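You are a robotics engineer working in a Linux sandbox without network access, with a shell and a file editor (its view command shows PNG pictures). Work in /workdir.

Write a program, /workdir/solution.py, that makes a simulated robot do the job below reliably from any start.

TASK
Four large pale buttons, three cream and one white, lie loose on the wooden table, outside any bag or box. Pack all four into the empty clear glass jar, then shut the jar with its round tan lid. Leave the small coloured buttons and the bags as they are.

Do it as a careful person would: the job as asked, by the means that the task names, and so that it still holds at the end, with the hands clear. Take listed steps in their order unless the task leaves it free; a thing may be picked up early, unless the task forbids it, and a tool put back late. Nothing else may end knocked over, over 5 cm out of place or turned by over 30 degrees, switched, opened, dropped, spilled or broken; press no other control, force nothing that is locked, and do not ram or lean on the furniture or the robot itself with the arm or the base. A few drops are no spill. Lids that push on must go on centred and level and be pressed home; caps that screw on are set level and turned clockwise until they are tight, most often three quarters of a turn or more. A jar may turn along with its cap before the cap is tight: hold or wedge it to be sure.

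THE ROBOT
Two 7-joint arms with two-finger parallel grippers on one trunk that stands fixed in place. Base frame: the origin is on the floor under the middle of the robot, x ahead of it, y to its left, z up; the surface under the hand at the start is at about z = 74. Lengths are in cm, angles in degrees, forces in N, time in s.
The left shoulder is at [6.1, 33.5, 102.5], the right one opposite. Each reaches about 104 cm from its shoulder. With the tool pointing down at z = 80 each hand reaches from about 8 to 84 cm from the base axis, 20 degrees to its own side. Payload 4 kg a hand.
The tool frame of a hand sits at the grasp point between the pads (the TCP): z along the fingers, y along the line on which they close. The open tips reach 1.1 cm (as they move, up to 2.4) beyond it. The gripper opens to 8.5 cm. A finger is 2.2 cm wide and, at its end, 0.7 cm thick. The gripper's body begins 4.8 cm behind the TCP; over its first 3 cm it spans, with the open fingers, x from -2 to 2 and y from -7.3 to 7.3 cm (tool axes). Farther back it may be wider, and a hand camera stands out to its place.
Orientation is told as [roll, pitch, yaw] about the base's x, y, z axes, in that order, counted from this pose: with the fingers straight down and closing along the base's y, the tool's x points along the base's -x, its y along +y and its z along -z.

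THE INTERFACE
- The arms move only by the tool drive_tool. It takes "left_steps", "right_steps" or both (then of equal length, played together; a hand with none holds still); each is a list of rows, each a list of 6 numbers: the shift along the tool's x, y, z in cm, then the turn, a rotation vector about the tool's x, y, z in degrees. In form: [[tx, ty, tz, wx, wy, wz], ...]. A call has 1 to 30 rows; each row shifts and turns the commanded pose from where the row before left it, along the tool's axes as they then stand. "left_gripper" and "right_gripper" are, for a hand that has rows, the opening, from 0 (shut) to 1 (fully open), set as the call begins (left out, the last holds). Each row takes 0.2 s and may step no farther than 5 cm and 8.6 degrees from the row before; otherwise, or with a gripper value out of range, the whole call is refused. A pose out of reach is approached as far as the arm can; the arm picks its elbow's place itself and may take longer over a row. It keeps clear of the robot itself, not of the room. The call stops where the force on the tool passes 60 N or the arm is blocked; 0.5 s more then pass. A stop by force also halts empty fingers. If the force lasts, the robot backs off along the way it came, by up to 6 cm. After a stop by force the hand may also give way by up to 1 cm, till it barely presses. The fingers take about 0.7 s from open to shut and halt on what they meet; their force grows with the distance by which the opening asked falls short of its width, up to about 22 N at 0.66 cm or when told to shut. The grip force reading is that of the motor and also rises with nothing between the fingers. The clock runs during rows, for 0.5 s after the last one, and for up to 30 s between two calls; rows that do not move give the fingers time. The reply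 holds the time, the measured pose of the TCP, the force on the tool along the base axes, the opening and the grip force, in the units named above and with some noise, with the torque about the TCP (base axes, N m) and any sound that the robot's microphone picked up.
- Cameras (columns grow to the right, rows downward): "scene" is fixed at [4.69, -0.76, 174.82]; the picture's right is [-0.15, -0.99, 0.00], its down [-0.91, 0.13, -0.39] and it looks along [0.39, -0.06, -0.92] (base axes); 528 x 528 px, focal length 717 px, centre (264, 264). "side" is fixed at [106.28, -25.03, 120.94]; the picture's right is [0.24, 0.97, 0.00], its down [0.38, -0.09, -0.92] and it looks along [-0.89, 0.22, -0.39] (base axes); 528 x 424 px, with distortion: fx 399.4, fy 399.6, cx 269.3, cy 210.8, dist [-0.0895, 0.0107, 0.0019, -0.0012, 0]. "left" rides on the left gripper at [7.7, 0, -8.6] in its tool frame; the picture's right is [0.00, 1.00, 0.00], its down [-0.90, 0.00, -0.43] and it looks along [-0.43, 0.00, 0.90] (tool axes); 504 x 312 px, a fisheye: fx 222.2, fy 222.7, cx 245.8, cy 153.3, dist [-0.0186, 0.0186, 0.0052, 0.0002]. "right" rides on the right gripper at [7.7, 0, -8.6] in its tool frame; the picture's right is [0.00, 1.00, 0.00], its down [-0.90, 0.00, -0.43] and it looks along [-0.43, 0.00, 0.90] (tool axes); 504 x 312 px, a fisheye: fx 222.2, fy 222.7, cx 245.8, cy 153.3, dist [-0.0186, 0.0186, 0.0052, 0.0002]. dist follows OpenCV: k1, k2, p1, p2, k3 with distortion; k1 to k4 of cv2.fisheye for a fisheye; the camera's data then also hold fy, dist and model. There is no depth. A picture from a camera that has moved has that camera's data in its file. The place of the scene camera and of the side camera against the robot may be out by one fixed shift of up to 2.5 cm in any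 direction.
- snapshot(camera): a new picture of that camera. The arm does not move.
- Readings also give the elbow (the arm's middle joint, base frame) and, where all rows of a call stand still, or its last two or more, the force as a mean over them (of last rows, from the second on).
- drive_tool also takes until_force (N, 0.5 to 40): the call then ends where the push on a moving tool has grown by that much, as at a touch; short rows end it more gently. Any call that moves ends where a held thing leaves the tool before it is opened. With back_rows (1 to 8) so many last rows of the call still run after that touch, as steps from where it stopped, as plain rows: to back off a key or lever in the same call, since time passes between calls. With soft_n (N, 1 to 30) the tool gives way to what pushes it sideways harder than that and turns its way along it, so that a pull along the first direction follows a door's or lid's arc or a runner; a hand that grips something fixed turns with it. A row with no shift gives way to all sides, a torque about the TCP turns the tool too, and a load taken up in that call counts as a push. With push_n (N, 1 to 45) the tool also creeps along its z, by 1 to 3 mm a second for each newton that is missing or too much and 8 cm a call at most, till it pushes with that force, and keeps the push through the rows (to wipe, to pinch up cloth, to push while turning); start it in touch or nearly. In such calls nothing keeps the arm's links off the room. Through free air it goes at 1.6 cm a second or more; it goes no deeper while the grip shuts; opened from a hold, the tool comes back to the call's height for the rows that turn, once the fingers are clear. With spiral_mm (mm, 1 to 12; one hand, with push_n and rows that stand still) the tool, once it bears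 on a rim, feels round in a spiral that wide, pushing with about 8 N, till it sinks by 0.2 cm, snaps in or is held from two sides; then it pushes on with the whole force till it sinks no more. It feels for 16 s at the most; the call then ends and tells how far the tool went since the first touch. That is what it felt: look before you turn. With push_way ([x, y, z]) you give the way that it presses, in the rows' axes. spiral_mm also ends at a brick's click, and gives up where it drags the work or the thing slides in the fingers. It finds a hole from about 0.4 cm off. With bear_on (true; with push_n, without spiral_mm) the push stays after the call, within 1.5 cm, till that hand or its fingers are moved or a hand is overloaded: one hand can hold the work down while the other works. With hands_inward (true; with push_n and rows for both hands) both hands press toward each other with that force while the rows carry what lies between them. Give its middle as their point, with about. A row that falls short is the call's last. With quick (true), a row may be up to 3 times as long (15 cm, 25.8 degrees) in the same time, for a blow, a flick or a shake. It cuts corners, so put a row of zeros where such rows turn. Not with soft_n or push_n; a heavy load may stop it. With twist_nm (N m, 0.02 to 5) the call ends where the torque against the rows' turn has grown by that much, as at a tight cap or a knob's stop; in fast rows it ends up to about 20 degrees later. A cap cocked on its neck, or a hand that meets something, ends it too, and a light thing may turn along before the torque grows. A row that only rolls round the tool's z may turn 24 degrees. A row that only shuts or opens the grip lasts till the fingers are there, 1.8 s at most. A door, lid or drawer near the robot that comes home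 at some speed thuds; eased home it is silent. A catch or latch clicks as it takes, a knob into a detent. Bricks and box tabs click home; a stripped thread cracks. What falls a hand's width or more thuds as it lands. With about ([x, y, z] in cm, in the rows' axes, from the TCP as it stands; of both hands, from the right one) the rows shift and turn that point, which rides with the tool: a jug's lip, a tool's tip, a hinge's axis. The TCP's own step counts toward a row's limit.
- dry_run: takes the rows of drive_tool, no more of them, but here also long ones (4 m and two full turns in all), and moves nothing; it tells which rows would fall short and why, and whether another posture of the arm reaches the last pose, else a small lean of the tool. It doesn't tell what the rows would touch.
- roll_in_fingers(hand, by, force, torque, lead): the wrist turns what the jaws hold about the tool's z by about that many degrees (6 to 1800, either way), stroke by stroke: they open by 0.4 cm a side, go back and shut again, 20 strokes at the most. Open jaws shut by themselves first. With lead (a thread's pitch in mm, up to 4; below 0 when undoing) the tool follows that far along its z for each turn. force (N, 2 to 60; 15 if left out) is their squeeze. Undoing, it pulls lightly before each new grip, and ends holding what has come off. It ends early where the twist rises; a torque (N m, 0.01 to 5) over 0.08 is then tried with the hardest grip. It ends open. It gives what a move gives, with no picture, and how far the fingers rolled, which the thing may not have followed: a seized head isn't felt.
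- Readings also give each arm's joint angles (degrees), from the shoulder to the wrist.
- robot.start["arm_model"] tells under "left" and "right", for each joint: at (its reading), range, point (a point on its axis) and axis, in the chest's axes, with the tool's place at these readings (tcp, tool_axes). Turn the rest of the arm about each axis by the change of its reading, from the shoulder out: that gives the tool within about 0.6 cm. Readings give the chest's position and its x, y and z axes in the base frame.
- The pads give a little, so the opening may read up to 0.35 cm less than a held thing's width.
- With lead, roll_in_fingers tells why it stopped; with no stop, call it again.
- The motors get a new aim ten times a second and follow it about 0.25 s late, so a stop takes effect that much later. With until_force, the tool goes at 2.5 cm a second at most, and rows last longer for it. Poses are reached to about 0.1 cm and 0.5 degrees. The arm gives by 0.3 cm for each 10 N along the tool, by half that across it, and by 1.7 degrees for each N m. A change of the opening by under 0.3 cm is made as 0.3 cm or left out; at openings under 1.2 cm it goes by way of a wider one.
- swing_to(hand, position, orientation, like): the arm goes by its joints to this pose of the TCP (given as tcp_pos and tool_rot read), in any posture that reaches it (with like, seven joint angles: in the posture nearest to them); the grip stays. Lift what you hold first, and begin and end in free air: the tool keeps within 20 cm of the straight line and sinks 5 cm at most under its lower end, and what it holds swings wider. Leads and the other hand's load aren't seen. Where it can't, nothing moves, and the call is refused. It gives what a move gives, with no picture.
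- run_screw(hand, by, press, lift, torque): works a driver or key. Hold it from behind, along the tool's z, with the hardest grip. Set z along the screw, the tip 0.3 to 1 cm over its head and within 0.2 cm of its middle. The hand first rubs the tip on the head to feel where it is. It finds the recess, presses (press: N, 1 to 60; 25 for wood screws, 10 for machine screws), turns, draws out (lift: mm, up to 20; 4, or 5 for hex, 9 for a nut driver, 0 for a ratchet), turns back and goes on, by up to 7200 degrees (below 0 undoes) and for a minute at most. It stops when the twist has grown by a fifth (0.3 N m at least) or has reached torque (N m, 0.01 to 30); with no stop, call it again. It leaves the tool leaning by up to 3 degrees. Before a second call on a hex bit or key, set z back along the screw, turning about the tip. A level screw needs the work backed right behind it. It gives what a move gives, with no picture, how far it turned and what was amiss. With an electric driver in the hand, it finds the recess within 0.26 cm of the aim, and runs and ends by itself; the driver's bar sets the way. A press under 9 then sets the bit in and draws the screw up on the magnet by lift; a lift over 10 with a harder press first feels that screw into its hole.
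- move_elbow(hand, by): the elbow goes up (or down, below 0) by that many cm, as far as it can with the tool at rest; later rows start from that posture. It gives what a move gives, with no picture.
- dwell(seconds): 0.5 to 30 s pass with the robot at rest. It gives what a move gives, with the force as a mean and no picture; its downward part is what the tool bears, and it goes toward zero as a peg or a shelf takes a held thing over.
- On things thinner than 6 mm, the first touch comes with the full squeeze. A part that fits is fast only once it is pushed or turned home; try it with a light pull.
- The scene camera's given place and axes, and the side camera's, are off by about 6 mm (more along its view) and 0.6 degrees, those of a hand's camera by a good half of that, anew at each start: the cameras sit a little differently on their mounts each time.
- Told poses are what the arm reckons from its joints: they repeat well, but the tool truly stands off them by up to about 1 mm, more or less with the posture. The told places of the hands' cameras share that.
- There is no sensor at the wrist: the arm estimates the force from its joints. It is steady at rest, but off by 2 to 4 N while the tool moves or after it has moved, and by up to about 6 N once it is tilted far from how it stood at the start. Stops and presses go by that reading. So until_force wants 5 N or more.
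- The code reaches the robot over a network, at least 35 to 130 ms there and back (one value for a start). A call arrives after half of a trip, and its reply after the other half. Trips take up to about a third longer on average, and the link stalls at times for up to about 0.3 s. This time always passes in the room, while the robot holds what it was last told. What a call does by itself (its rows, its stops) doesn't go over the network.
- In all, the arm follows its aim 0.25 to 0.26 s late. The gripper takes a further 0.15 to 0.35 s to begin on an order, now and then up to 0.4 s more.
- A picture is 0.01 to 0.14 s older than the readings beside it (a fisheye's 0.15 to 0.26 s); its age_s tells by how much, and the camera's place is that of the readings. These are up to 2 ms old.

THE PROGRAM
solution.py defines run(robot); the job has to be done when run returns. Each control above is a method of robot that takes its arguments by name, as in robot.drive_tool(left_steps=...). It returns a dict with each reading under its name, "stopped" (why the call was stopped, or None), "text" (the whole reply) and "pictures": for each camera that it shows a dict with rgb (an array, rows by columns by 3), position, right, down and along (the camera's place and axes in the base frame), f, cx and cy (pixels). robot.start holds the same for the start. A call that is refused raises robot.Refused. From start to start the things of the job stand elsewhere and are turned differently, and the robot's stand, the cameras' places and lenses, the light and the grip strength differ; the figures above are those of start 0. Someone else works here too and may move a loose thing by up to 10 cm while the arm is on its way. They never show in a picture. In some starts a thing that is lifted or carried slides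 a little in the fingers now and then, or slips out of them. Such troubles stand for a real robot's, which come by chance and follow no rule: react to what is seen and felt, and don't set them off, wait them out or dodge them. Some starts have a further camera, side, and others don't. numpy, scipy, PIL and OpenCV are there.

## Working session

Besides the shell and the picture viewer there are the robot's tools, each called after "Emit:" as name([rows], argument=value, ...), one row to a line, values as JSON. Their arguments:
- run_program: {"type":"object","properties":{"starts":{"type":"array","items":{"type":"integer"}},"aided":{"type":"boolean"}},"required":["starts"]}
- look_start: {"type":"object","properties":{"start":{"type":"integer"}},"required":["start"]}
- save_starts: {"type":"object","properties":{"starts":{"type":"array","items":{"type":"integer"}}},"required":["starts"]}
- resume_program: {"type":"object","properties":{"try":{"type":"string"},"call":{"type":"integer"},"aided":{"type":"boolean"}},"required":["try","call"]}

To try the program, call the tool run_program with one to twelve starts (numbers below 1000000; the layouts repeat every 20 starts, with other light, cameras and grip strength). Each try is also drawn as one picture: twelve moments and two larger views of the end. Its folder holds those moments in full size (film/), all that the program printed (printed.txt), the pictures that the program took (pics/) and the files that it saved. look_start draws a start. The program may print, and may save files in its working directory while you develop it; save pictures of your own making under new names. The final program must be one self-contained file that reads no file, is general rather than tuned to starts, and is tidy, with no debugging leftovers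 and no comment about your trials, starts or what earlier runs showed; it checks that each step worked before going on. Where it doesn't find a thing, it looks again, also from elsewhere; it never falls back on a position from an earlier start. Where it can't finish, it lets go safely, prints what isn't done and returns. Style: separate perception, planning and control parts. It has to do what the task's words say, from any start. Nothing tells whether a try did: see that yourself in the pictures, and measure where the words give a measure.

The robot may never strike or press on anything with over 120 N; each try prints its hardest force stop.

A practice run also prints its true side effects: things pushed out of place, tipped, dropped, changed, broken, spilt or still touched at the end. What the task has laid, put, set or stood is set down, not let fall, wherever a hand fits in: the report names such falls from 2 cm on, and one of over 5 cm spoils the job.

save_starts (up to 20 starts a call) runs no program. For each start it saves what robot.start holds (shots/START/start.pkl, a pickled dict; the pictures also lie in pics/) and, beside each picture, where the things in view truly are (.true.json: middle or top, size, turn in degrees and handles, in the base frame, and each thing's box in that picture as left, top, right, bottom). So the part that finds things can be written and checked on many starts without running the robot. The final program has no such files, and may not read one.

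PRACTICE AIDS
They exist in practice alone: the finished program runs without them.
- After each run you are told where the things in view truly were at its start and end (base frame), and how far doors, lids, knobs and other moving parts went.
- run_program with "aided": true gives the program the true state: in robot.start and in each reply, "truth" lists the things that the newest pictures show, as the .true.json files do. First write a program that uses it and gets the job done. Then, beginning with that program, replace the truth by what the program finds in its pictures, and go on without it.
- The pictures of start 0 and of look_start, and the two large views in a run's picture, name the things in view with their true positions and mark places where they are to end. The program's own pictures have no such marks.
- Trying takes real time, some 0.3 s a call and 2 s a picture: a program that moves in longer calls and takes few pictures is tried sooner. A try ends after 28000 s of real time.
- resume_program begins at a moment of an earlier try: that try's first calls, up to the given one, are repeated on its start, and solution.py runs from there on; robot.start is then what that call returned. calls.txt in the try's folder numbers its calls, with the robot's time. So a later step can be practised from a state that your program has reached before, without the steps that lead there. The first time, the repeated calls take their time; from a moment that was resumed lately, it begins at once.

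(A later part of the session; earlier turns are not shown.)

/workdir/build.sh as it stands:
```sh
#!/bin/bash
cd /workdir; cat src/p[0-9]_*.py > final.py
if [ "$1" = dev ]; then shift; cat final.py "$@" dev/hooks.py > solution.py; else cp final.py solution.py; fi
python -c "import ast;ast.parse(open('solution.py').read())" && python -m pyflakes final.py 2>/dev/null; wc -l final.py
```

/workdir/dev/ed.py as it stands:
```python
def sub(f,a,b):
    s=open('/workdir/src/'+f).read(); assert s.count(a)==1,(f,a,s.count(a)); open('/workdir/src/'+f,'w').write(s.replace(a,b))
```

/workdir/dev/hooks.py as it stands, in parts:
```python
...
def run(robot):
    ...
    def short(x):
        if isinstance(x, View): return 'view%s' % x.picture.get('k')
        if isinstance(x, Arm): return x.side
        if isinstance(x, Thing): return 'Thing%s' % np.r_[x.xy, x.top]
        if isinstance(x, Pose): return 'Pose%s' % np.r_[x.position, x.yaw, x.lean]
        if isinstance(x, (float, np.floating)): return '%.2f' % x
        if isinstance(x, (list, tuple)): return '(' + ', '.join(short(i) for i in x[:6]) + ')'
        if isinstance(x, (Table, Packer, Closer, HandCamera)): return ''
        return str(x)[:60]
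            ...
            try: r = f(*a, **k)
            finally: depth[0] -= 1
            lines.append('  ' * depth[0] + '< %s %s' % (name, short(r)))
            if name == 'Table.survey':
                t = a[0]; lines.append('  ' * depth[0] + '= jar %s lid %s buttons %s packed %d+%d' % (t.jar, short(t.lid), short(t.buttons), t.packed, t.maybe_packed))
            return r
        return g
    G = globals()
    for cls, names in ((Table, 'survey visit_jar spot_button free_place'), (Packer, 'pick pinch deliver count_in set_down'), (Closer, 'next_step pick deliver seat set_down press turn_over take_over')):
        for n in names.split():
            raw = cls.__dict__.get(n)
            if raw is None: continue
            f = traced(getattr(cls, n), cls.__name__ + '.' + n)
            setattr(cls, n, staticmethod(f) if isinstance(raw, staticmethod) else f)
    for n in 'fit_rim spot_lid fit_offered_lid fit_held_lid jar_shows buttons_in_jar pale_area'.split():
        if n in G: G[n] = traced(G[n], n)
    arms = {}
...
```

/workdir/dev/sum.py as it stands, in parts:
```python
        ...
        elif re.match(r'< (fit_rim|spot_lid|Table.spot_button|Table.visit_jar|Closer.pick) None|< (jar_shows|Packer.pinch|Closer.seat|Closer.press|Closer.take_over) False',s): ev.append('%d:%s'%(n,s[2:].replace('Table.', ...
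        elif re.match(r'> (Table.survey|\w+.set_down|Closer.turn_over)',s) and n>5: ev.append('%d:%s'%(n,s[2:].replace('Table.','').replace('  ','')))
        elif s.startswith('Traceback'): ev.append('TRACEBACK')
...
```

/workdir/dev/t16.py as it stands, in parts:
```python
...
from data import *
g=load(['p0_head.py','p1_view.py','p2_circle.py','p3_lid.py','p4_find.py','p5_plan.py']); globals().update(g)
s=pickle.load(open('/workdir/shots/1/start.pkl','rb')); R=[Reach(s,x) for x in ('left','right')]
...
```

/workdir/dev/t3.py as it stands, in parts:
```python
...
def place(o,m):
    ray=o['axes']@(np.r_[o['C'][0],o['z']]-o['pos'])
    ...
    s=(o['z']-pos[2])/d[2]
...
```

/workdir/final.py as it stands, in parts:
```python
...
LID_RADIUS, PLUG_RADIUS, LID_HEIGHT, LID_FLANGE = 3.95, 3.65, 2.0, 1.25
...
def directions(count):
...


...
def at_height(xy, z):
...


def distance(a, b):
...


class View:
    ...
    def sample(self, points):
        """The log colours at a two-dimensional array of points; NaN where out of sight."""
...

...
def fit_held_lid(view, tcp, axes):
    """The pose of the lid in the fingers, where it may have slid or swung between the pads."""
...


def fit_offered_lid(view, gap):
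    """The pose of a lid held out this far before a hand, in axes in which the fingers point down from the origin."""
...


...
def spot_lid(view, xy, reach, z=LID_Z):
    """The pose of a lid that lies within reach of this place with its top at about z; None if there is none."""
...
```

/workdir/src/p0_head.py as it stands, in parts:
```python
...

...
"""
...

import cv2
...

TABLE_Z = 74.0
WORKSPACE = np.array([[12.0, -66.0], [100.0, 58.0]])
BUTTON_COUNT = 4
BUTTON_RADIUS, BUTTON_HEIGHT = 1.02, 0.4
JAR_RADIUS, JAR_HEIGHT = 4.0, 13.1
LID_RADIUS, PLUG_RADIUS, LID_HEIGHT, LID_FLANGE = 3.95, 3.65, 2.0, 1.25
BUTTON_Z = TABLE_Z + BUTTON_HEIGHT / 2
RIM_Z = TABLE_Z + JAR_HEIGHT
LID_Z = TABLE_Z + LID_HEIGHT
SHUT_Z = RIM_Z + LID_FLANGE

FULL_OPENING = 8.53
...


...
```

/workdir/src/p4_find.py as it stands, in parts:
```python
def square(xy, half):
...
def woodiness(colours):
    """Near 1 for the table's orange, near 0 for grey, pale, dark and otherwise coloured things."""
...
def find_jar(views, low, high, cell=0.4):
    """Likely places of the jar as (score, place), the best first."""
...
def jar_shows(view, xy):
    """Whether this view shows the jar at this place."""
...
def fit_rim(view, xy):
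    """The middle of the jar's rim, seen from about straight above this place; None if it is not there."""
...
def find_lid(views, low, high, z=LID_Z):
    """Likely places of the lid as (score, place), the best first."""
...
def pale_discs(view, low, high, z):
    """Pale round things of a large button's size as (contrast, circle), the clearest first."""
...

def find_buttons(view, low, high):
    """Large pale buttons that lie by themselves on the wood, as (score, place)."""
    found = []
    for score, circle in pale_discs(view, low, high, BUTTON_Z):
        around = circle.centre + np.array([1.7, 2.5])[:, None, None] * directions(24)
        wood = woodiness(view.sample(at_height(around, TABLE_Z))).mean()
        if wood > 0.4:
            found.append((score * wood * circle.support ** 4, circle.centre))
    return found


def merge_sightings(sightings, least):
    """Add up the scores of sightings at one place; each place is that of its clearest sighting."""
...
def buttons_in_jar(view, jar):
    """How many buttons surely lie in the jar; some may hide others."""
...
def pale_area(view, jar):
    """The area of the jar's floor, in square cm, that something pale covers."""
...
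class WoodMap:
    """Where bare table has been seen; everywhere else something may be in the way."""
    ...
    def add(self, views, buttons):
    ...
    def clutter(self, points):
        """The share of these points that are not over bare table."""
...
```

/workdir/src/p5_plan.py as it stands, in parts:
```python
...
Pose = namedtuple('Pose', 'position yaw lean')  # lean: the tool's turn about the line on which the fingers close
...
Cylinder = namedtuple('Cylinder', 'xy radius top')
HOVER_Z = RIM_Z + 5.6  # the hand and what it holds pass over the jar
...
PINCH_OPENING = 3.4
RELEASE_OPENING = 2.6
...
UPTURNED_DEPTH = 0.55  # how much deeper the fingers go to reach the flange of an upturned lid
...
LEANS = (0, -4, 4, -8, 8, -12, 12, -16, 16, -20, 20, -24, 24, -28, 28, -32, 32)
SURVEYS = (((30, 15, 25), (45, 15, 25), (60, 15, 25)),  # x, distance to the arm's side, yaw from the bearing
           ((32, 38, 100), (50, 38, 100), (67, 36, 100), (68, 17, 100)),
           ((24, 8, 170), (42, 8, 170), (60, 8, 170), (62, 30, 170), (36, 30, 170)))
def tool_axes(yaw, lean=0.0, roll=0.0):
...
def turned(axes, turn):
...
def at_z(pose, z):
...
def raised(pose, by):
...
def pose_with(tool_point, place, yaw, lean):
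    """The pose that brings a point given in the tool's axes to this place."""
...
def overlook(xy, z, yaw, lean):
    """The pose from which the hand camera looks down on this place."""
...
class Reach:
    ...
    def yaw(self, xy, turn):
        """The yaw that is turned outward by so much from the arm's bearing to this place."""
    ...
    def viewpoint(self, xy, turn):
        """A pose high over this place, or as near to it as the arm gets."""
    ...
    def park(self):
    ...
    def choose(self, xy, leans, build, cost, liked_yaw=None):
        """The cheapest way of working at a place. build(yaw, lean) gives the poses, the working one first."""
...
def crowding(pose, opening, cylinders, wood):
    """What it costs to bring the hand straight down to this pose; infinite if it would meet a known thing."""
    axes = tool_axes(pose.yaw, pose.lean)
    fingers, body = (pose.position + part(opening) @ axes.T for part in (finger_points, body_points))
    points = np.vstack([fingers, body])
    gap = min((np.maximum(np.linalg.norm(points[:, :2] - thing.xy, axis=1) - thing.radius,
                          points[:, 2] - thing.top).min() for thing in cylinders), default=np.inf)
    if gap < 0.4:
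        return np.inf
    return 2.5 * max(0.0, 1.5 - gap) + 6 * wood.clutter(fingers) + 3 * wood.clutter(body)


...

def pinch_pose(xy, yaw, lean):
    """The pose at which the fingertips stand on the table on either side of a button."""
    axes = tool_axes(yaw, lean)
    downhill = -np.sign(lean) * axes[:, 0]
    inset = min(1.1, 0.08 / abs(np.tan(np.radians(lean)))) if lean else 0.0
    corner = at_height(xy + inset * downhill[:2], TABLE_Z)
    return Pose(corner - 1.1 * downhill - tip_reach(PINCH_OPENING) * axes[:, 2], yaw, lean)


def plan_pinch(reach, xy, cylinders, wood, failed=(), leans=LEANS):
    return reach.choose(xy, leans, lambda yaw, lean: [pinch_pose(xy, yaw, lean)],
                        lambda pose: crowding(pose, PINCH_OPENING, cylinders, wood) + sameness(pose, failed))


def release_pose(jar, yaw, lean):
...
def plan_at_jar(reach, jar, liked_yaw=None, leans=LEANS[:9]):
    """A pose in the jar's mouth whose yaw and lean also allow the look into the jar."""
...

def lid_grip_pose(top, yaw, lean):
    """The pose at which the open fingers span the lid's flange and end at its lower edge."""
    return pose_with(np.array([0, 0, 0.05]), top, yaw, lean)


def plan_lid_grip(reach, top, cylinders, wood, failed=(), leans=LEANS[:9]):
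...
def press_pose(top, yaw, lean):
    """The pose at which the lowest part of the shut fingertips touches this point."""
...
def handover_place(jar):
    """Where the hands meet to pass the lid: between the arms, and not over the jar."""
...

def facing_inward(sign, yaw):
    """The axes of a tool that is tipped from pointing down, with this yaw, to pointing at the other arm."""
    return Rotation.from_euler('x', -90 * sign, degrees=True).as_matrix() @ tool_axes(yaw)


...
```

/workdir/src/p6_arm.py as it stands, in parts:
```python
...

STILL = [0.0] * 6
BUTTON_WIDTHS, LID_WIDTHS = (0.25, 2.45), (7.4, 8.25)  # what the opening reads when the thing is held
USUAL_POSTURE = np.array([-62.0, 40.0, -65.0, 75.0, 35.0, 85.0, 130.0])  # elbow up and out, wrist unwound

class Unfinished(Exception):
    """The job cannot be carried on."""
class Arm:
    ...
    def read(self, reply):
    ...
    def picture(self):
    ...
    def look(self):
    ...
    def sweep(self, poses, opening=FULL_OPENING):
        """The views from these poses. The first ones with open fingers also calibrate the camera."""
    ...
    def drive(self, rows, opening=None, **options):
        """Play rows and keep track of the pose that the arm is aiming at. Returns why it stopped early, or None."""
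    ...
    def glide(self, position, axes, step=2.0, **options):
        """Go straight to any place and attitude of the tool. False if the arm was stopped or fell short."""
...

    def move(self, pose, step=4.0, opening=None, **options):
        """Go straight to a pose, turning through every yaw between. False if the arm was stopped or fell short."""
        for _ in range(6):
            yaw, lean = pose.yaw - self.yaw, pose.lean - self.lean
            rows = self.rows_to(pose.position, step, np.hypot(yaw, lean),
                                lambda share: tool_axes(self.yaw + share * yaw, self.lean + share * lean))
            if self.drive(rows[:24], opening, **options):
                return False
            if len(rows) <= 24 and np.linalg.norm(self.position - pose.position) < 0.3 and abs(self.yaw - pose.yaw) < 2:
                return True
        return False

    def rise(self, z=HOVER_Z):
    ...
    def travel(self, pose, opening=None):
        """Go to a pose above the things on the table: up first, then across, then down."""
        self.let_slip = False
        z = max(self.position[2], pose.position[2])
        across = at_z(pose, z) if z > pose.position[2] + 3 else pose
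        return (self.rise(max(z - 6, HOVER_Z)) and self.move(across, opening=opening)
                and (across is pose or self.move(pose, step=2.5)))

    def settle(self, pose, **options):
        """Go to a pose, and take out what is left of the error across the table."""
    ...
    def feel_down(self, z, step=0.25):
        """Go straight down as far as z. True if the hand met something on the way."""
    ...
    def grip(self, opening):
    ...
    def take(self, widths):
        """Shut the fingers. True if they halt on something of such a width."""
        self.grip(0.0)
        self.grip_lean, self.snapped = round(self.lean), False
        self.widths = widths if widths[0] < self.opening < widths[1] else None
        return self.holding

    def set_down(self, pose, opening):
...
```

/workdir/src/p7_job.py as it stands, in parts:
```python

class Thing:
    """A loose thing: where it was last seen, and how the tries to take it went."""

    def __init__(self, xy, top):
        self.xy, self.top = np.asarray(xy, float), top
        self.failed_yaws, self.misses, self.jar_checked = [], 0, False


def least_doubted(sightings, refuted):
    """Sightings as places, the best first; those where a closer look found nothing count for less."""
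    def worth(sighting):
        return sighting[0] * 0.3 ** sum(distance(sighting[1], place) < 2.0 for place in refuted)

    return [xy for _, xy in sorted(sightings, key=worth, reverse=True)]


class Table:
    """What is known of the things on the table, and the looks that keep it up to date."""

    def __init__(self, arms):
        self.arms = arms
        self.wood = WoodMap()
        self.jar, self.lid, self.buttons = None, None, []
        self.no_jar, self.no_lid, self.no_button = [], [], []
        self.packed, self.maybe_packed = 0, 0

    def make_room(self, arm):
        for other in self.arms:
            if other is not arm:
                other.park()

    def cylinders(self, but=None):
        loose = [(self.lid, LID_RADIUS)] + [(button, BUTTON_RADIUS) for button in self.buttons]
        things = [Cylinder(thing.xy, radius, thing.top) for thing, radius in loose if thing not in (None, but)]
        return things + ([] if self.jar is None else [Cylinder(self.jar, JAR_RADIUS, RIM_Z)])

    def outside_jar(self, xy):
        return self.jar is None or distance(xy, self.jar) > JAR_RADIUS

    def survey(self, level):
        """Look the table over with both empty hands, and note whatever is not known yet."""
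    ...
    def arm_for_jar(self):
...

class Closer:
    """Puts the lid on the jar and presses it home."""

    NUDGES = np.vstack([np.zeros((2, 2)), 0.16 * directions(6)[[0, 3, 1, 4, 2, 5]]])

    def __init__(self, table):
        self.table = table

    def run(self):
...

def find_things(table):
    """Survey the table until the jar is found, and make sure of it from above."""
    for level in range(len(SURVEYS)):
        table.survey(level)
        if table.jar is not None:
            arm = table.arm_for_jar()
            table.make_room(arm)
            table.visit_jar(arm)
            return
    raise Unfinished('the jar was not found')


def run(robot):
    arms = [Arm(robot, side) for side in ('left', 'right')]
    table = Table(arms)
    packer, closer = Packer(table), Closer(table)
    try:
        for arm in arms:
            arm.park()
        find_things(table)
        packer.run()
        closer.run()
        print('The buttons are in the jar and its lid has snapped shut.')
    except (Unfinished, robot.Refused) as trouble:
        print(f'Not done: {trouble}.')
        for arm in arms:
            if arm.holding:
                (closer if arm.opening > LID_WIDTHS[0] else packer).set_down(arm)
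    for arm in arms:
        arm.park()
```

```bash
cd /workdir; python - <<'E'
import sys; sys.path.insert(0,'dev')
from ed import sub
# perception
sub('p4_find.py','''def find_buttons(view, low, high):
    """Large pale buttons that lie by themselves on the wood, as (score, place)."""
    found = []
    for score, circle in pale_discs(view, low, high, BUTTON_Z):
        around = circle.centre + np.array([1.7, 2.5])[:, None, None] * directions(24)
        wood = woodiness(view.sample(at_height(around, TABLE_Z))).mean()
        if wood > 0.4:
            found.append((score * wood * circle.support ** 4, circle.centre))
    return found
''','''def find_buttons(view, low, high, z=BUTTON_Z):
    """Large pale buttons at about this height, as (score, circle); those on bare wood score best."""
    found = []
    for contrast, circle in pale_discs(view, low, high, z):
        around = circle.centre + np.array([1.7, 2.5])[:, None, None] * directions(24)
        wood = woodiness(view.sample(at_height(around, z))).mean()
        found.append((contrast * circle.support ** 4 * (0.35 + 0.65 * wood ** 2), circle))
    return found


def button_middle(view, circle, z):
    """Where the button is that shows as this circle at height z: higher or lower if its size clearly says so."""
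    ray = at_height(circle.centre, z) - view.position
    middle = view.position + ray * BUTTON_RADIUS / circle.radius
    if abs(middle[2] - z) < 0.2 - 0.03 * ray[2]:
        return view.position + ray
    height = middle[2] if middle[2] > BUTTON_Z + 0.5 else BUTTON_Z
    return view.position + ray * (height - view.position[2]) / ray[2]
''')
sub('p0_head.py',"1.02, 0.4","1.03, 0.4")
# planning
sub('p5_plan.py','''; infinite if it would meet a known thing."""''','''; BLOCKED if it would meet a known thing."""''')
sub('p5_plan.py','''    if gap < 0.4:
        return np.inf
''','''    if gap < 0.35:
        return BLOCKED
''')
sub('p5_plan.py',"LEANS = ","BLOCKED = 100.0\nLEANS = ")
sub('p5_plan.py','''def pinch_pose(xy, yaw, lean):
    """The pose at which the fingertips stand on the table on either side of a button."""
''','''def pinch_pose(top, yaw, lean):
    """The pose at which the fingertips stand on either side of the button that has its top here."""
''')
sub('p5_plan.py',"corner = at_height(xy + inset * downhill[:2], TABLE_Z)","corner = at_height(top[:2] + inset * downhill[:2], top[2] - BUTTON_HEIGHT)")
sub('p5_plan.py','''def plan_pinch(reach, xy, cylinders, wood, failed=(), leans=LEANS):
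    return reach.choose(xy, leans, lambda yaw, lean: [pinch_pose(xy, yaw, lean)],''','''def plan_pinch(reach, top, cylinders, wood, failed=(), leans=LEANS):
    return reach.choose(top, leans, lambda yaw, lean: [pinch_pose(top, yaw, lean)],''')
sub('p5_plan.py','''def lid_grip_pose(''','''def jar_grip_pose(jar, yaw, lean):
    return Pose(at_height(jar, RIM_Z - 1.5), yaw, lean)


def roomier_place(jar, button, cylinders, wood):
    """A place on bare table, a little way from the jar's present one, that leaves room beside this button."""
    def price(xy):
        room = min((distance(xy, thing.xy) - thing.radius - JAR_RADIUS for thing in cylinders), default=1.0)
        return 5 * max(0.0, 0.5 - room) + 10 * wood.clutter(xy + JAR_RADIUS * directions(12)) - distance(xy, button)

    return min(jar + 3.5 * directions(16), key=price)


def plan_jar_slide(reach, jar, goal):
    """A grip across the jar, with the fingers closing along the way that it is to slide."""
    way = (goal - jar) / distance(goal, jar)
    return reach.choose(jar, LEANS[:3], lambda yaw, lean: [jar_grip_pose(xy, yaw, lean) for xy in (jar, goal)],
                        lambda pose: 5 * abs(tool_axes(pose.yaw)[:2, 0] @ way))


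def lid_grip_pose(''')
s=open('src/p7_job.py').read()
a=s.index('class Thing:'); b=s.index('class Closer:')
new='''class Thing:
    """A loose thing: where the middle of its top was last seen, and how the tries to take it went."""

    def __init__(self, xy, z):
        self.top = at_height(xy[:2], z)
        self.failed_yaws, self.misses, self.jar_checked = [], 0, False

    @property
    def xy(self):
        return self.top[:2]

    def seen_at(self, top):
        """Note a new sighting. True if it is so far from the last that the way to take it must be planned anew."""
        moved = distance(top, self.top) > 1.0 or abs(top[2] - self.top[2]) > 0.3
        self.top = top
        return moved


def least_doubted(sightings, refuted):
    """Sightings as places, the best first; those where a closer look found nothing count for less."""
    def worth(sighting):
        return sighting[0] * 0.3 ** sum(distance(sighting[1], place) < 2.0 for place in refuted)

    return [xy for _, xy in sorted(sightings, key=worth, reverse=True)]


class Table:
    """What is known of the things on the table, and the looks that keep it up to date."""

    def __init__(self, arms):
        self.arms = arms
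        self.wood = WoodMap()
        self.jar, self.lid, self.buttons = None, None, []
        self.no_jar, self.no_lid, self.no_button = [], [], []
        self.packed, self.maybe_packed = 0, 0

    def make_room(self, arm):
        for other in self.arms:
            if other is not arm:
                other.park()

    def loose_cylinders(self, but=None):
        """The loose things, except for this one and for what it lies on."""
        floor = TABLE_Z if but is None or but is self.lid else but.top[2] - BUTTON_HEIGHT
        loose = [(self.lid, LID_RADIUS - 0.2)] + [(button, BUTTON_RADIUS) for button in self.buttons]
        return [Cylinder(thing.xy, radius, thing.top[2]) for thing, radius in loose
                if thing not in (None, but) and (floor < TABLE_Z + 1 or thing.top[2] > floor + 0.7)]

    def cylinders(self, but=None):
        return self.loose_cylinders(but) + ([] if self.jar is None else [Cylinder(self.jar, JAR_RADIUS, RIM_Z)])

    def outside_jar(self, xy):
        return self.jar is None or distance(xy, self.jar) > JAR_RADIUS

    def survey(self, level):
        """Look the table over with both empty hands, and note whatever is not known yet."""
        views = []
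        for arm in sorted(self.arms, key=lambda arm: arm.parked):
            self.make_room(arm)
            views += arm.sweep(arm.reach.survey(level % len(SURVEYS)))
        if self.jar is None:
            self.note_jar(views, *WORKSPACE)
        if self.lid is None:
            self.note_lid(views)
        self.note_buttons(views)
        self.wood.add(views, [button.xy for button in self.buttons])

    def note_jar(self, views, low, high):
        self.jar = next(iter(least_doubted(find_jar(views, low, high), self.no_jar)), None)

    def note_lid(self, views):
        sightings = [(score, at_height(xy, LID_Z)) for score, xy in find_lid(views, *WORKSPACE)]
        if self.jar is not None:
            sightings += [(score, at_height(xy, SHUT_Z)) for score, xy in find_lid(views, *square(self.jar, 9), SHUT_Z)]
        self.lid = next((Thing(top, top[2]) for top in least_doubted(sightings, self.no_lid)), None)

    def note_buttons(self, views):
        sightings = [(score, circle.centre) for view in views for score, circle in find_buttons(view, *WORKSPACE)]
        places = [xy for xy in least_doubted(merge_sightings(sightings, 0.3), self.no_button) if self.outside_jar(xy)]
        self.buttons = [Thing(xy, TABLE_Z + BUTTON_HEIGHT) for xy in places[:BUTTON_COUNT - self.packed]]

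    def visit_jar(self, arm, leans=LEANS[:9]):
        """The view into the jar from above, after a search if it has gone; None if this arm cannot get it."""
        last_seen, searches = self.jar, 0
        for _ in range(10):
            if self.jar is None:
                poses = [arm.reach.viewpoint(last_seen + offset, 25 + 60 * (searches % 3))
                         for offset in ((-2, -8), (12, 0), (-2, 8))]
                self.note_jar(arm.sweep(poses, arm.opening), *(square(last_seen, 20) if searches < 2 else WORKSPACE))
                searches += 1
                continue
            pose = plan_at_jar(arm.reach, self.jar, arm.yaw, leans).pose
            if pose is None:
                return None
            if not arm.travel(overlook(self.jar, RIM_Z, pose.yaw, pose.lean)) and arm.let_slip:
                return None
            view = arm.look()
            rim = fit_rim(view, self.jar)
            if rim is None:
                self.no_jar.append(self.jar)
            elif distance(rim, self.jar) < 1.0:
                self.jar = rim
                return view
            self.jar = rim
        raise Unfinished('the jar was not found')

    def check_jar(self):
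        """Make sure of the jar's place, with the arm that gets there most easily."""
        arm = min(self.arms, key=lambda arm: plan_at_jar(arm.reach, self.jar).cost + arm.parked)
        self.make_room(arm)
        self.visit_jar(arm)

    def jar_in_doubt(self, view, thing):
        """Whether the jar, near enough to have been put in the hand's way, does not show at its place."""
        if thing.jar_checked or distance(thing.xy, self.jar) > 22 or jar_shows(view, self.jar):
            return False
        thing.jar_checked = True
        return True

    def spot_button(self, view, button, reach):
        """The top of the button, if it lies within reach of where it was last seen."""
        z = button.top[2] - BUTTON_HEIGHT / 2
        others = [other.xy for other in self.buttons if other is not button]
        found = [(score - 0.03 * distance(circle.centre, button.xy), circle)
                 for score, circle in find_buttons(view, *square(button.xy, reach + 2), z)
                 if score > 0.15 and distance(circle.centre, button.xy) < reach and self.outside_jar(circle.centre)
                 and all(distance(circle.centre, other) > 1.2 for other in others)]
        if not found:
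            return None
        return button_middle(view, max(found, key=lambda entry: entry[0])[1], z) + [0, 0, BUTTON_HEIGHT / 2]

    def free_place(self, near):
        return free_place([arm.reach for arm in self.arms], near, self.cylinders(), self.wood)


class Packer:
    """Puts the buttons into the jar."""

    def __init__(self, table):
        self.table = table

    def run(self):
        table, searches = self.table, 0
        for _ in range(60):
            if table.packed >= BUTTON_COUNT or not table.buttons and searches > len(SURVEYS):
                break
            if not table.buttons:
                table.survey(searches)
                searches += 1
            elif self.next_step():
                searches = 0
        if table.packed + table.maybe_packed < BUTTON_COUNT:
            raise Unfinished(f'only {table.packed} of the {BUTTON_COUNT} buttons are in the jar, and it is left open')
        if table.packed < BUTTON_COUNT:
            print('A button that slipped over the jar is nowhere on the table; it is taken to lie among the others.')

    def plan(self):
        """The easiest button to take next, the arm for it, and the choice of how to pinch it."""
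        table, options = self.table, []
        for arm in table.arms:
            extra = 0.7 * arm.parked + min(20.0, plan_at_jar(arm.reach, table.jar).cost)
            for button in table.buttons:
                choice = plan_pinch(arm.reach, button.top, table.cylinders(button), table.wood, button.failed_yaws)
                options.append((choice.cost + extra + distance(button.xy, arm.reach.shoulder) / 40, button, arm, choice))
        return min(options, key=lambda option: option[0])[1:]

    def next_step(self):
        """Look at a button from above and do what its place calls for. True if it was picked up."""
        table = self.table
        button, arm, (cost, pose) = self.plan()
        if pose is None or button.misses >= 2 or len(button.failed_yaws) >= 6:
            table.buttons.remove(button)
            table.no_button.append(button.xy)
            return False
        table.make_room(arm)
        arm.travel(at_z(pose, HOVER_Z), PINCH_OPENING)
        view = arm.look()
        if table.jar_in_doubt(view, button):
            table.check_jar()
            return False
        if not self.confirm(view, button, 13.0, pose):
            return False
        if distance(button.xy, table.jar) < 7.5 and (cost >= BLOCKED or len(button.failed_yaws) >= 2):
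            self.slide_jar(button)
        if cost >= BLOCKED or distance(arm.position, pose.position) > 1.0 or not self.pick(arm, button, pose):
            return False
        table.buttons.remove(button)
        table.maybe_packed = min(table.maybe_packed, BUTTON_COUNT - table.packed - 1)
        self.deliver(arm)
        return True

    def confirm(self, view, button, reach, pose):
        """Note the button's place in this view. False if it is not there, or not where the pose was planned for."""
        top = self.table.spot_button(view, button, reach)
        if top is None:
            button.misses += 1
            button.failed_yaws.append(pose.yaw)
        return top is not None and not button.seen_at(top)

    def pick(self, arm, button, pose):
        """Take a button by its edge, after a last look from close by. True if it is in the fingers."""
        if arm.move(raised(pinch_pose(button.top, pose.yaw, pose.lean), 3.0), step=0.6, until_force=10):
            if not self.confirm(arm.look(), button, 1.5, pose):
                return False
            leeway = (0.22 if button.top[2] < TABLE_Z + 0.6 else 0.5) + 0.06 * len(button.failed_yaws)
            if self.pinch(arm, pinch_pose(button.top, pose.yaw, pose.lean), leeway):
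                return True
        button.failed_yaws.append(pose.yaw)
        return False

    @staticmethod
    def pinch(arm, pose, leeway):
        """Stand the fingertips beside the button and close them. False if they came down on something higher."""
        arm.move(raised(pose, 1.2), step=0.6, until_force=10)
        if not arm.feel_down(pose.position[2] - 1.0) or arm.position[2] > pose.position[2] + leeway:
            return False
        arm.move(raised(arm.pose, 0.03))
        if arm.take(BUTTON_WIDTHS):
            return True
        arm.grip(PINCH_OPENING)
        return False

    def slide_jar(self, button):
        """Slide the jar a little way from a button that lies too close to it for the fingers."""
        table = self.table
        table.check_jar()
        goal = roomier_place(table.jar, button.xy, table.loose_cylinders(button), table.wood)
        (_, pose), arm = min(((plan_jar_slide(arm.reach, table.jar, goal), arm) for arm in table.arms),
                             key=lambda option: option[0].cost + option[1].parked)
        if pose is None:
            return
        table.make_room(arm)
        arm.travel(at_z(pose, HOVER_Z), FULL_OPENING)
        arm.settle(raised(pose, 3.6))
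        if not arm.feel_down(pose.position[2]) and arm.take(LID_WIDTHS):
            arm.move(arm.pose._replace(position=at_height(goal, arm.position[2])), step=0.25, until_force=15)
            table.jar = arm.position[:2]
        arm.grip(FULL_OPENING)
        table.check_jar()

    def deliver(self, arm):
        """Bring the held button into the jar, or within reach of the other arm."""
        table = self.table
        for _ in range(4):
            view = table.visit_jar(arm) if arm.rise() else None
            if view is None or not arm.holding:
                break
            pose = release_pose(table.jar, arm.yaw, arm.lean)
            if arm.move(at_z(pose, HOVER_Z - 1.5), step=CARRY_STEP):
                arm.move(pose, step=0.5, until_force=6)
            if arm.holding and arm.position[2] < pose.position[2] + 1.2 and jar_shows(arm.look(), table.jar):
                arm.grip(RELEASE_OPENING)
                self.count_in(arm, released=True)
                return
            if not arm.holding:
                break
        if arm.holding:
            self.set_down(arm)
            return
        print('A button slipped out of the fingers.')
        if distance(arm.position, table.jar) < 12:
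            self.count_in(arm, released=False)

    def count_in(self, arm, released):
        """Look into the jar to see whether the button has arrived there."""
        table, aimed_at = self.table, self.table.jar
        table.maybe_packed += 1
        view = table.visit_jar(arm)
        if view is not None:
            arrived = released and distance(table.jar, aimed_at) < 1.5 and pale_area(view, table.jar) > 1.5
            gain = min(table.maybe_packed, max(int(arrived), buttons_in_jar(view, table.jar) - table.packed))
            table.packed, table.maybe_packed = table.packed + gain, table.maybe_packed - gain

    def set_down(self, arm):
        table = self.table
        button = Thing(table.free_place(arm.position), TABLE_Z + BUTTON_HEIGHT)
        pose = plan_pinch(arm.reach, button.top, table.cylinders(), table.wood, leans=(arm.grip_lean,)).pose
        arm.set_down(pose or pinch_pose(button.top, arm.reach.yaw(button.xy, 50), 0), PINCH_OPENING)
        table.buttons.append(button)


'''
open('src/p7_job.py','w').write(s[:a]+new+s[b:])
sub('p7_job.py','''        if distance(button.xy, table.jar) < 7.5 and (cost >= BLOCKED or len(button.failed_yaws) >= 2):
            self.slide_jar(button)
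        if cost >= BLOCKED or distance(arm.position, pose.position) > 1.0 or not self.pick(arm, button, pose):
            return False
''','''        beside_jar = distance(button.xy, table.jar) < 7.5
        if cost >= BLOCKED or beside_jar and len(button.failed_yaws) >= 2:
            button.failed_yaws.append(pose.yaw)
            if beside_jar:
                self.slide_jar(button)
            return False
        if not self.pick(arm, button, pose):
            return False
''')
sub('p7_job.py','''            arm = table.arm_for_jar()
            table.make_room(arm)
            table.visit_jar(arm)
''','''            table.check_jar()
''')
sub('p6_arm.py',"STILL = [0.0] * 6\n","STILL = [0.0] * 6\nFREE_STEP, CARRY_STEP = 4.0, 1.5  # per row: a loaded hand goes gently\n")
sub('p6_arm.py',"def move(self, pose, step=4.0,","def move(self, pose, step=FREE_STEP,")
sub('p6_arm.py','''        return (self.rise(max(z - 6, HOVER_Z)) and self.move(across, opening=opening)
                and (across is pose or self.move(pose, step=2.5)))''','''        step = CARRY_STEP if self.holding else FREE_STEP
        return (self.rise(max(z - 6, HOVER_Z)) and self.move(across, step, opening)
                and (across is pose or self.move(pose, min(step, 2.5))))''')
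E
sed -n '/^class Closer/,$p' src/p7_job.py | head -135
```

```text
class Closer:
    """Puts the lid on the jar and presses it home."""

    NUDGES = np.vstack([np.zeros((2, 2)), 0.16 * directions(6)[[0, 3, 1, 4, 2, 5]]])

    def __init__(self, table):
        self.table = table

    def run(self):
        table, searches = self.table, 0
        for _ in range(20):
            if table.lid is None:
                if searches > len(SURVEYS):
                    raise Unfinished('the buttons are in the jar, but the lid was not found')
                table.survey(searches)
                searches += 1
            elif self.next_step():
                return
        raise Unfinished('the buttons are in the jar, but the lid could not be pressed home')

    def plan(self):
        """The arm and the grip for the lid: one that also gets it onto the jar, if there is any."""
        table, lid, options = self.table, self.table.lid, []
        cylinders = table.cylinders(lid) if table.outside_jar(lid.xy) else []
        for arm in table.arms:
            for lean in LEANS[:9]:
                cost, pose = plan_lid_grip(arm.reach, at_height(lid.xy, lid.top), cylinders, table.wood,
                                           lid.failed_yaws, (lean,))
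                onward = min(30.0, plan_at_jar(arm.reach, table.jar, None, (lean,)).cost)
                options.append((cost + onward + 0.7 * arm.parked, arm, pose))
        return min(options, key=lambda option: option[0])[1:]

    def next_step(self):
        """Look at the lid and do what its place calls for. True once the jar is shut."""
        table, lid = self.table, self.table.lid
        arm, pose = self.plan()
        if pose is None or lid.misses >= 2:
            table.no_lid.append(lid.xy)
            table.lid = None
            return False
        table.make_room(arm)
        arm.travel(at_z(pose, HOVER_Z), FULL_OPENING)
        view = arm.look()
        seen = spot_lid(view, lid.xy, 12.0, lid.top)
        if seen is None:
            lid.misses += 1
            lid.failed_yaws.append(pose.yaw)
            return False
        moved, lid.xy = distance(seen.top, lid.xy) > 1.0, seen.top[:2]
        if moved:
            return False
        if lid.top > RIM_Z:
            if self.press(arm, seen):
                return True
            arm.travel(at_z(pose, HOVER_Z), FULL_OPENING)
        elif table.jar_in_doubt(view, lid):
            table.visit_jar(arm)
            return False
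        taken = self.pick(arm, pose)
        if taken is None:
            lid.failed_yaws.append(pose.yaw)
        else:
            self.deliver(self.turn_over(arm) if taken.upturned else arm)
        return False

    def pick(self, arm, pose):
        """Take the lid by its flange. Returns how it lay, or None if it was missed."""
        lid = self.table.lid
        if not arm.move(raised(lid_grip_pose(at_height(lid.xy, lid.top), pose.yaw, pose.lean), 3.0),
                        step=0.6, until_force=10):
            return None
        seen = spot_lid(arm.look(), lid.xy, 1.5, lid.top)
        if seen is None:
            return None
        lid.xy = seen.top[:2]
        top = seen.top if abs(seen.top[2] - lid.top) > 0.4 else at_height(lid.xy, lid.top)
        pose = raised(lid_grip_pose(top, pose.yaw, pose.lean), -UPTURNED_DEPTH * seen.upturned)
        arm.settle(raised(pose, 2.4))
        arm.feel_down(pose.position[2], step=0.3)
        if arm.position[2] < pose.position[2] + 0.5:
            if arm.take(LID_WIDTHS):
                return seen
            arm.grip(FULL_OPENING)
        return None

    def turn_over(self, giver):
        """Pass an upturned lid to the other hand, which takes it from its top. Returns the arm that had it last."""
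        taker = next(arm for arm in self.table.arms if arm is not giver)
        place, lean = handover_place(self.table.jar), giver.grip_lean
        way = np.array([0.0, giver.reach.sign, 0.0])
        offered = Pose(place + (LID_HEIGHT - UPTURNED_DEPTH) * way, 30.0 * giver.reach.sign, lean)
        waiting = Pose(place - 12.0 * way, 120.0 * taker.reach.sign, 0.0)
        offering, taking = facing_inward(giver.reach.sign, offered.yaw), facing_inward(taker.reach.sign, waiting.yaw)
        passed = (giver.travel(offered) and giver.glide(offered.position, turned(offering, [0, lean, 0]))
                  and giver.holding and taker.travel(waiting, FULL_OPENING) and taker.glide(waiting.position, taking)
                  and self.take_over(taker, place, taking))
        if passed:
            giver.grip(FULL_OPENING)
        for arm, pose in ((giver, offered._replace(position=place + 12.0 * way)), (taker, waiting)):
            if not arm.upright:
                arm.glide(pose.position, arm.axes, step=1.0)
                arm.glide(pose.position, tool_axes(pose.yaw, pose.lean))
        holder = taker if passed else giver
        self.table.make_room(holder)
        return holder

    @staticmethod
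    def take_over(arm, place, axes):
        """Close the fingers on the flange of the lid that the other hand holds out with its top at this place."""
        if not arm.glide(place - 3.0 * axes[:, 2], axes, step=0.6, until_force=10):
            return False
        lid = fit_offered_lid(arm.camera.view(arm.picture(), np.zeros(3), tool_axes(0.0)), 3.0)
        if lid.support < 0.5:
            return False
        top, axis = arm.position + arm.axes @ tool_axes(0.0).T @ lid.top, tool_axes(0.0).T @ lid.axis
        axes = turned(arm.axes, np.degrees(np.cross(axis, [0, 0, 1])))
        if not (arm.glide(top - 2.0 * axes[:, 2], axes, step=0.4)
                and arm.glide(top - 0.05 * axes[:, 2], axes, step=0.3, until_force=6)):
            return False
        if not arm.take(LID_WIDTHS):
            arm.grip(FULL_OPENING)
        arm.grip_lean = 0
        return arm.holding

    def deliver(self, arm):
        """Set the held lid into the jar's mouth, or else back on the table."""
        table = self.table
        for nudge in self.NUDGES:
            view = table.visit_jar(arm, (arm.grip_lean,)) if arm.rise() else None
            if view is None or not arm.holding:
                break
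            if self.seat(arm, view, table.jar + nudge):
                arm.grip(FULL_OPENING)
                table.lid = Thing(table.jar, SHUT_Z)
                return
```

```bash
cd /workdir; python - <<'E'
import sys; sys.path.insert(0,'dev')
from ed import sub
s=open('src/p7_job.py').read()
# the jar's slide serves both the buttons and the lid
a=s.index('    def slide_jar(self, button):'); b=s.index('    def deliver(self, arm):\n        """Bring the held button')
s=s[:a]+s[b:]
s=s.replace('''    def jar_in_doubt(self, view, thing):''','''    def slide_jar(self, thing):
        """Slide the jar a little way from a thing that lies too close to it for the hand."""
        self.check_jar()
        goal = roomier_place(self.jar, thing.xy, self.loose_cylinders(thing), self.wood)
        (_, pose), arm = min(((plan_jar_slide(arm.reach, self.jar, goal), arm) for arm in self.arms),
                             key=lambda option: option[0].cost + option[1].parked)
        if pose is None:
            return
        self.make_room(arm)
        arm.travel(at_z(pose, HOVER_Z), FULL_OPENING)
        arm.settle(raised(pose, 3.6))
        if not arm.feel_down(pose.position[2]) and arm.take(LID_WIDTHS):
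            arm.move(arm.pose._replace(position=at_height(goal, arm.position[2])), step=0.25, until_force=15)
            self.jar = arm.position[:2]
        arm.grip(FULL_OPENING)
        self.check_jar()

    def jar_in_doubt(self, view, thing):''').replace("self.slide_jar(button)","table.slide_jar(button)")
a=s.index('class Closer:'); b=s.index('def find_things(')
new='''class Closer:
    """Puts the lid on the jar and presses it home."""

    NUDGES = np.vstack([np.zeros((2, 2)), 0.16 * directions(6)[[0, 3, 1, 4, 2, 5]]])

    def __init__(self, table):
        self.table, self.shut = table, False

    def run(self):
        table, searches = self.table, 0
        for _ in range(30):
            if table.lid is None and searches > len(SURVEYS):
                raise Unfinished('the buttons are in the jar, but the lid was not found')
            if table.lid is None:
                table.survey(searches)
                searches += 1
            elif self.next_step():
                searches = 0
            if self.shut:
                return
        raise Unfinished('the buttons are in the jar, but the lid could not be pressed home')

    def plan(self):
        """The arm and the choice of grip for the lid: one that also gets it onto the jar, if there is any."""
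        table, lid, options = self.table, self.table.lid, []
        cylinders = table.cylinders(lid) if lid.top[2] < RIM_Z else []
        for arm in table.arms:
            for lean in LEANS[:9]:
                choice = plan_lid_grip(arm.reach, lid.top, cylinders, table.wood, lid.failed_yaws, (lean,))
                onward = min(30.0, plan_at_jar(arm.reach, table.jar, None, (lean,)).cost)
                options.append((choice.cost + onward + 0.7 * arm.parked, arm, choice))
        return min(options, key=lambda option: option[0])[1:]

    def next_step(self):
        """Look at the lid from above and do what its place calls for. True if it was picked up."""
        table, lid = self.table, self.table.lid
        arm, (cost, pose) = self.plan()
        if pose is None or lid.misses >= 2:
            table.no_lid.append(lid.xy)
            table.lid = None
            return False
        table.make_room(arm)
        arm.travel(at_z(pose, HOVER_Z), FULL_OPENING)
        view = arm.look()
        if self.confirm(view, 12.0, pose) is None:
            return False
        if lid.top[2] > RIM_Z:
            self.shut = self.press(arm)
            if self.shut:
                return False
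            arm.travel(at_z(pose, HOVER_Z), FULL_OPENING)
        elif table.jar_in_doubt(view, lid):
            table.check_jar()
            return False
        elif cost >= BLOCKED:
            table.slide_jar(lid)
            return False
        taken = self.pick(arm, pose)
        if taken is not None:
            self.deliver(self.turn_over(arm) if taken.upturned else arm)
        return taken is not None

    def confirm(self, view, reach, pose):
        """The lid's pose in this view. None if it is not there, or not where the hand's pose was planned for."""
        lid = self.table.lid
        seen = spot_lid(view, lid.xy, reach, lid.top[2])
        if seen is None:
            lid.misses += 1
            lid.failed_yaws.append(pose.yaw)
        return None if seen is None or lid.seen_at(at_height(seen.top[:2], lid.top[2])) else seen

    def pick(self, arm, pose):
        """Take the lid by its flange, after a last look from close by. Returns how it lay, or None."""
        lid = self.table.lid
        if arm.move(raised(lid_grip_pose(lid.top, pose.yaw, pose.lean), 3.0), step=0.6, until_force=10):
            seen = self.confirm(arm.look(), 1.5, pose)
            if seen is None:
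                return None
            top = seen.top if abs(seen.top[2] - lid.top[2]) > 0.4 else lid.top
            grip = raised(lid_grip_pose(top, pose.yaw, pose.lean), -UPTURNED_DEPTH * seen.upturned)
            arm.settle(raised(grip, 2.4))
            arm.feel_down(grip.position[2], step=0.3)
            if arm.position[2] < grip.position[2] + 0.5 and arm.take(LID_WIDTHS):
                return seen
        lid.failed_yaws.append(pose.yaw)
        return None

    def turn_over(self, giver):
        """Pass an upturned lid to the other hand, which takes it from its top. Returns the arm that had it last."""
        taker = next(arm for arm in self.table.arms if arm is not giver)
        place, way = handover_place(self.table.jar), np.array([0.0, giver.reach.sign, 0.0])
        offered = Pose(place + (LID_HEIGHT - UPTURNED_DEPTH) * way, 30.0 * giver.reach.sign, giver.grip_lean)
        waiting = Pose(place - 12.0 * way, 120.0 * taker.reach.sign, 0.0)
        passed = (giver.travel(offered) and giver.glide(offered.position, facing_inward(giver.reach.sign, offered))
                  and taker.travel(waiting, FULL_OPENING)
                  and taker.glide(waiting.position, facing_inward(taker.reach.sign, waiting))
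                  and self.take_over(taker, place))
        if passed:
            giver.grip(FULL_OPENING)
        for arm, pose in ((giver, offered._replace(position=place + 12.0 * way)), (taker, waiting)):
            if not arm.upright:
                arm.glide(pose.position, arm.axes, step=1.0)
                arm.glide(pose.position, tool_axes(pose.yaw, pose.lean))
        holder = taker if passed else giver
        self.table.make_room(holder)
        return holder

    @staticmethod
    def take_over(arm, place):
        """Close the fingers on the flange of the lid that the other hand holds out with its top at this place."""
        if not arm.glide(place - 3.0 * arm.axes[:, 2], arm.axes, step=0.6, until_force=10):
            return False
        down = tool_axes(0.0)
        lid = fit_offered_lid(arm.camera.view(arm.picture(), np.zeros(3), down), 3.0)
        top = arm.position + arm.axes @ (lid.top @ down)
        axes = turned(arm.axes, np.degrees(np.cross(lid.axis @ down, [0, 0, 1])))
        taken = (lid.support > 0.5 and arm.glide(top - 2.0 * axes[:, 2], axes, step=0.4)
                 and arm.glide(top - 0.05 * axes[:, 2], axes, step=0.3, until_force=6) and arm.take(LID_WIDTHS))
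        arm.grip_lean = 0
        return taken

    def deliver(self, arm):
        """Set the held lid into the jar's mouth, or else back on the table."""
        table = self.table
        for nudge in self.NUDGES:
            view = table.visit_jar(arm, (arm.grip_lean,)) if arm.holding and arm.rise() else None
            if view is None or not arm.holding:
                break
            if self.seat(arm, view, table.jar + nudge):
                arm.grip(FULL_OPENING)
                table.lid = Thing(table.jar, SHUT_Z)
                return
        if arm.holding:
            self.set_down(arm)
            return
        print('The lid slipped out of the fingers.')
        arm.robot.dwell(seconds=2)
        table.lid = Thing(arm.position, LID_Z if table.outside_jar(arm.position) else SHUT_Z)

    @staticmethod
    def seat(arm, view, xy):
        """Lower the lid, level, onto the mouth. True if its plug went in."""
        held = fit_held_lid(view, arm.position, arm.axes)
        if held.support < 0.5:
            held = held._replace(top=arm.position, axis=np.array([0, 0, 1.0]))
        tilt = np.degrees(np.arcsin(np.cross([0, 0, 1], held.axis) @ arm.axes[:, 1]))
        if abs(tilt) > 3:
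            arm.grip_lean = arm.lean - tilt
        pose = pose_with((held.top - arm.position) @ arm.axes, at_height(xy, SHUT_Z), arm.yaw, arm.grip_lean)
        if not arm.move(raised(pose, 2.6), step=CARRY_STEP):
            return False
        arm.settle(raised(pose, 1.6), until_force=8)
        if not arm.holding or not arm.feel_down(pose.position[2] - 0.7, step=0.15) or not arm.holding:
            return False
        rest = fit_held_lid(arm.look(), arm.position, arm.axes)
        if rest.support < 0.5:
            return arm.position[2] < pose.position[2] + 0.6
        return rest.top[2] < SHUT_Z + 0.4 and rest.axis[2] > np.cos(np.radians(5))

    def set_down(self, arm):
        table = self.table
        table.lid = None
        lid = Thing(table.free_place(arm.position), LID_Z)
        pose = plan_lid_grip(arm.reach, lid.top, table.cylinders(), table.wood, leans=(arm.grip_lean,)).pose
        arm.set_down(pose or lid_grip_pose(lid.top, arm.reach.yaw(lid.xy, 50), 0), FULL_OPENING)
        table.lid = lid

    def press(self, arm):
        """Press on the lid's middle with shut fingers. True if it has snapped in, or stays down at its depth."""
        pose = press_pose(self.table.lid.top, arm.yaw, arm.lean)
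        arm.grip(0.0)
        if not self.lid_is_down(arm, pose, 0.45):
            return False
        for force in (15, 25, 35, 45):
            arm.drive([STILL] * 5, push_n=force, push_way=(-arm.axes[2]).tolist())
            if force >= 25 and any(hand.snapped for hand in self.table.arms):
                return True
        arm.move(raised(arm.pose, -1.7), step=0.1)  # the arm's give turns this into a little over 50 N
        return self.lid_is_down(arm, pose, 0.2) or arm.snapped

    @staticmethod
    def lid_is_down(arm, pose, leeway):
        arm.move(raised(pose, 1.6), step=1.5)
        return arm.feel_down(pose.position[2] - 0.8, step=0.2) and arm.position[2] < pose.position[2] + leeway


'''
open('src/p7_job.py','w').write(s[:a]+new+s[b:])
sub('p5_plan.py','''def facing_inward(sign, yaw):
    """The axes of a tool that is tipped from pointing down, with this yaw, to pointing at the other arm."""
    return Rotation.from_euler('x', -90 * sign, degrees=True).as_matrix() @ tool_axes(yaw)''','''def facing_inward(sign, pose):
    """The axes of a tool that is tipped from this pose, pointing down, to pointing at the other arm."""
    return Rotation.from_euler('x', -90 * sign, degrees=True).as_matrix() @ tool_axes(pose.yaw, pose.lean)''')
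sub('p5_plan.py','''def roomier_place(jar, button, cylinders, wood):
    """A place on bare table, a little way from the jar's present one, that leaves room beside this button."""''','''def roomier_place(jar, crowded, cylinders, wood):
    """A place on bare table, a little way from the jar's present one, that leaves more room at the crowded one."""''')
sub('p5_plan.py',"- distance(xy, button)","- distance(xy, crowded)")
sub('p6_arm.py','''        """Shut the fingers. True if they halt on something of such a width."""
        self.grip(0.0)
        self.grip_lean, self.snapped = round(self.lean), False
        self.widths = widths if widths[0] < self.opening < widths[1] else None
        return self.holding
''','''        """Shut the fingers. True if they halt on something of such a width; else they open as they were."""
        opening = self.opening
        self.grip(0.0)
        if widths[0] < self.opening < widths[1]:
            self.widths, self.grip_lean, self.snapped = widths, round(self.lean), False
        else:
            self.grip(min(opening + 0.05, FULL_OPENING))
        return self.holding
''')
sub('p7_job.py','''        if arm.take(BUTTON_WIDTHS):
            return True
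        arm.grip(PINCH_OPENING)
        return False
''','''        return arm.take(BUTTON_WIDTHS)
''')
sub('p7_job.py',"print('The buttons are in the jar and its lid has snapped shut.')","print('The buttons are in the jar and its lid is pressed home.')")
E
sed -i "s/np.r_\[x.xy, x.top\]/x.top/; s/'survey visit_jar spot_button free_place'/'survey visit_jar spot_button free_place slide_jar'/; s/'pick pinch deliver count_in set_down'/'next_step pick pinch deliver count_in set_down'/" dev/hooks.py; sed -i 's/Table.survey|/Table.survey|Table.slide_jar|/' dev/sum.py
cat > dev/scen.py <<'E'

# ---- development only: put buttons in awkward places first
_prun = Packer.run
def _scen(self):
    table = self.table
    def away(p, d):
        u = np.array(d, float); return p + u
    goals = SCEN(table)
    for xy, z, how in goals:
        for _ in range(6):
            table.buttons = [b for b in table.buttons]
            button, arm, (cost, pose) = self.plan()
            table.make_room(arm); arm.travel(at_z(pose, HOVER_Z), PINCH_OPENING)
            if self.confirm(arm.look(), button, 13.0, pose) and self.pick(arm, button, pose): break
        table.buttons.remove(button)
        top = at_height(xy, z + 0.4)
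        if how == 'set':
            p = plan_pinch(arm.reach, top, [Cylinder(table.jar, JAR_RADIUS, RIM_Z)], table.wood, leans=(arm.grip_lean,)).pose
            arm.set_down(p, PINCH_OPENING)
        else:
            u = (xy - table.jar) / distance(xy, table.jar)
            p = arm.reach.choose(xy, (0,), lambda y, l: [Pose(at_height(xy, 88.5), y, l)], lambda q: 9 * abs(tool_axes(q.yaw)[:2, 1] @ u)).pose
            arm.travel(at_z(p, HOVER_Z)); arm.settle(at_z(p, 90.0)); arm.grip(PINCH_OPENING); arm.rise()
    table.buttons = []
    _prun(self)
Packer.run = _scen
E
cat > dev/s1.py <<'E'

def SCEN(t): return [(t.lid.xy + [1.0, 1.5], LID_Z, 'set'), (t.jar + [3.6, -3.7], TABLE_Z, 'drop'), (np.array([66.5, 2.1]), 75.5, 'set'), (t.lid.xy + [5.4, 0], TABLE_Z + 0.0, 'drop')]
E
./build.sh dev dev/scen.py dev/s1.py
```

```text
1329 final.py
```

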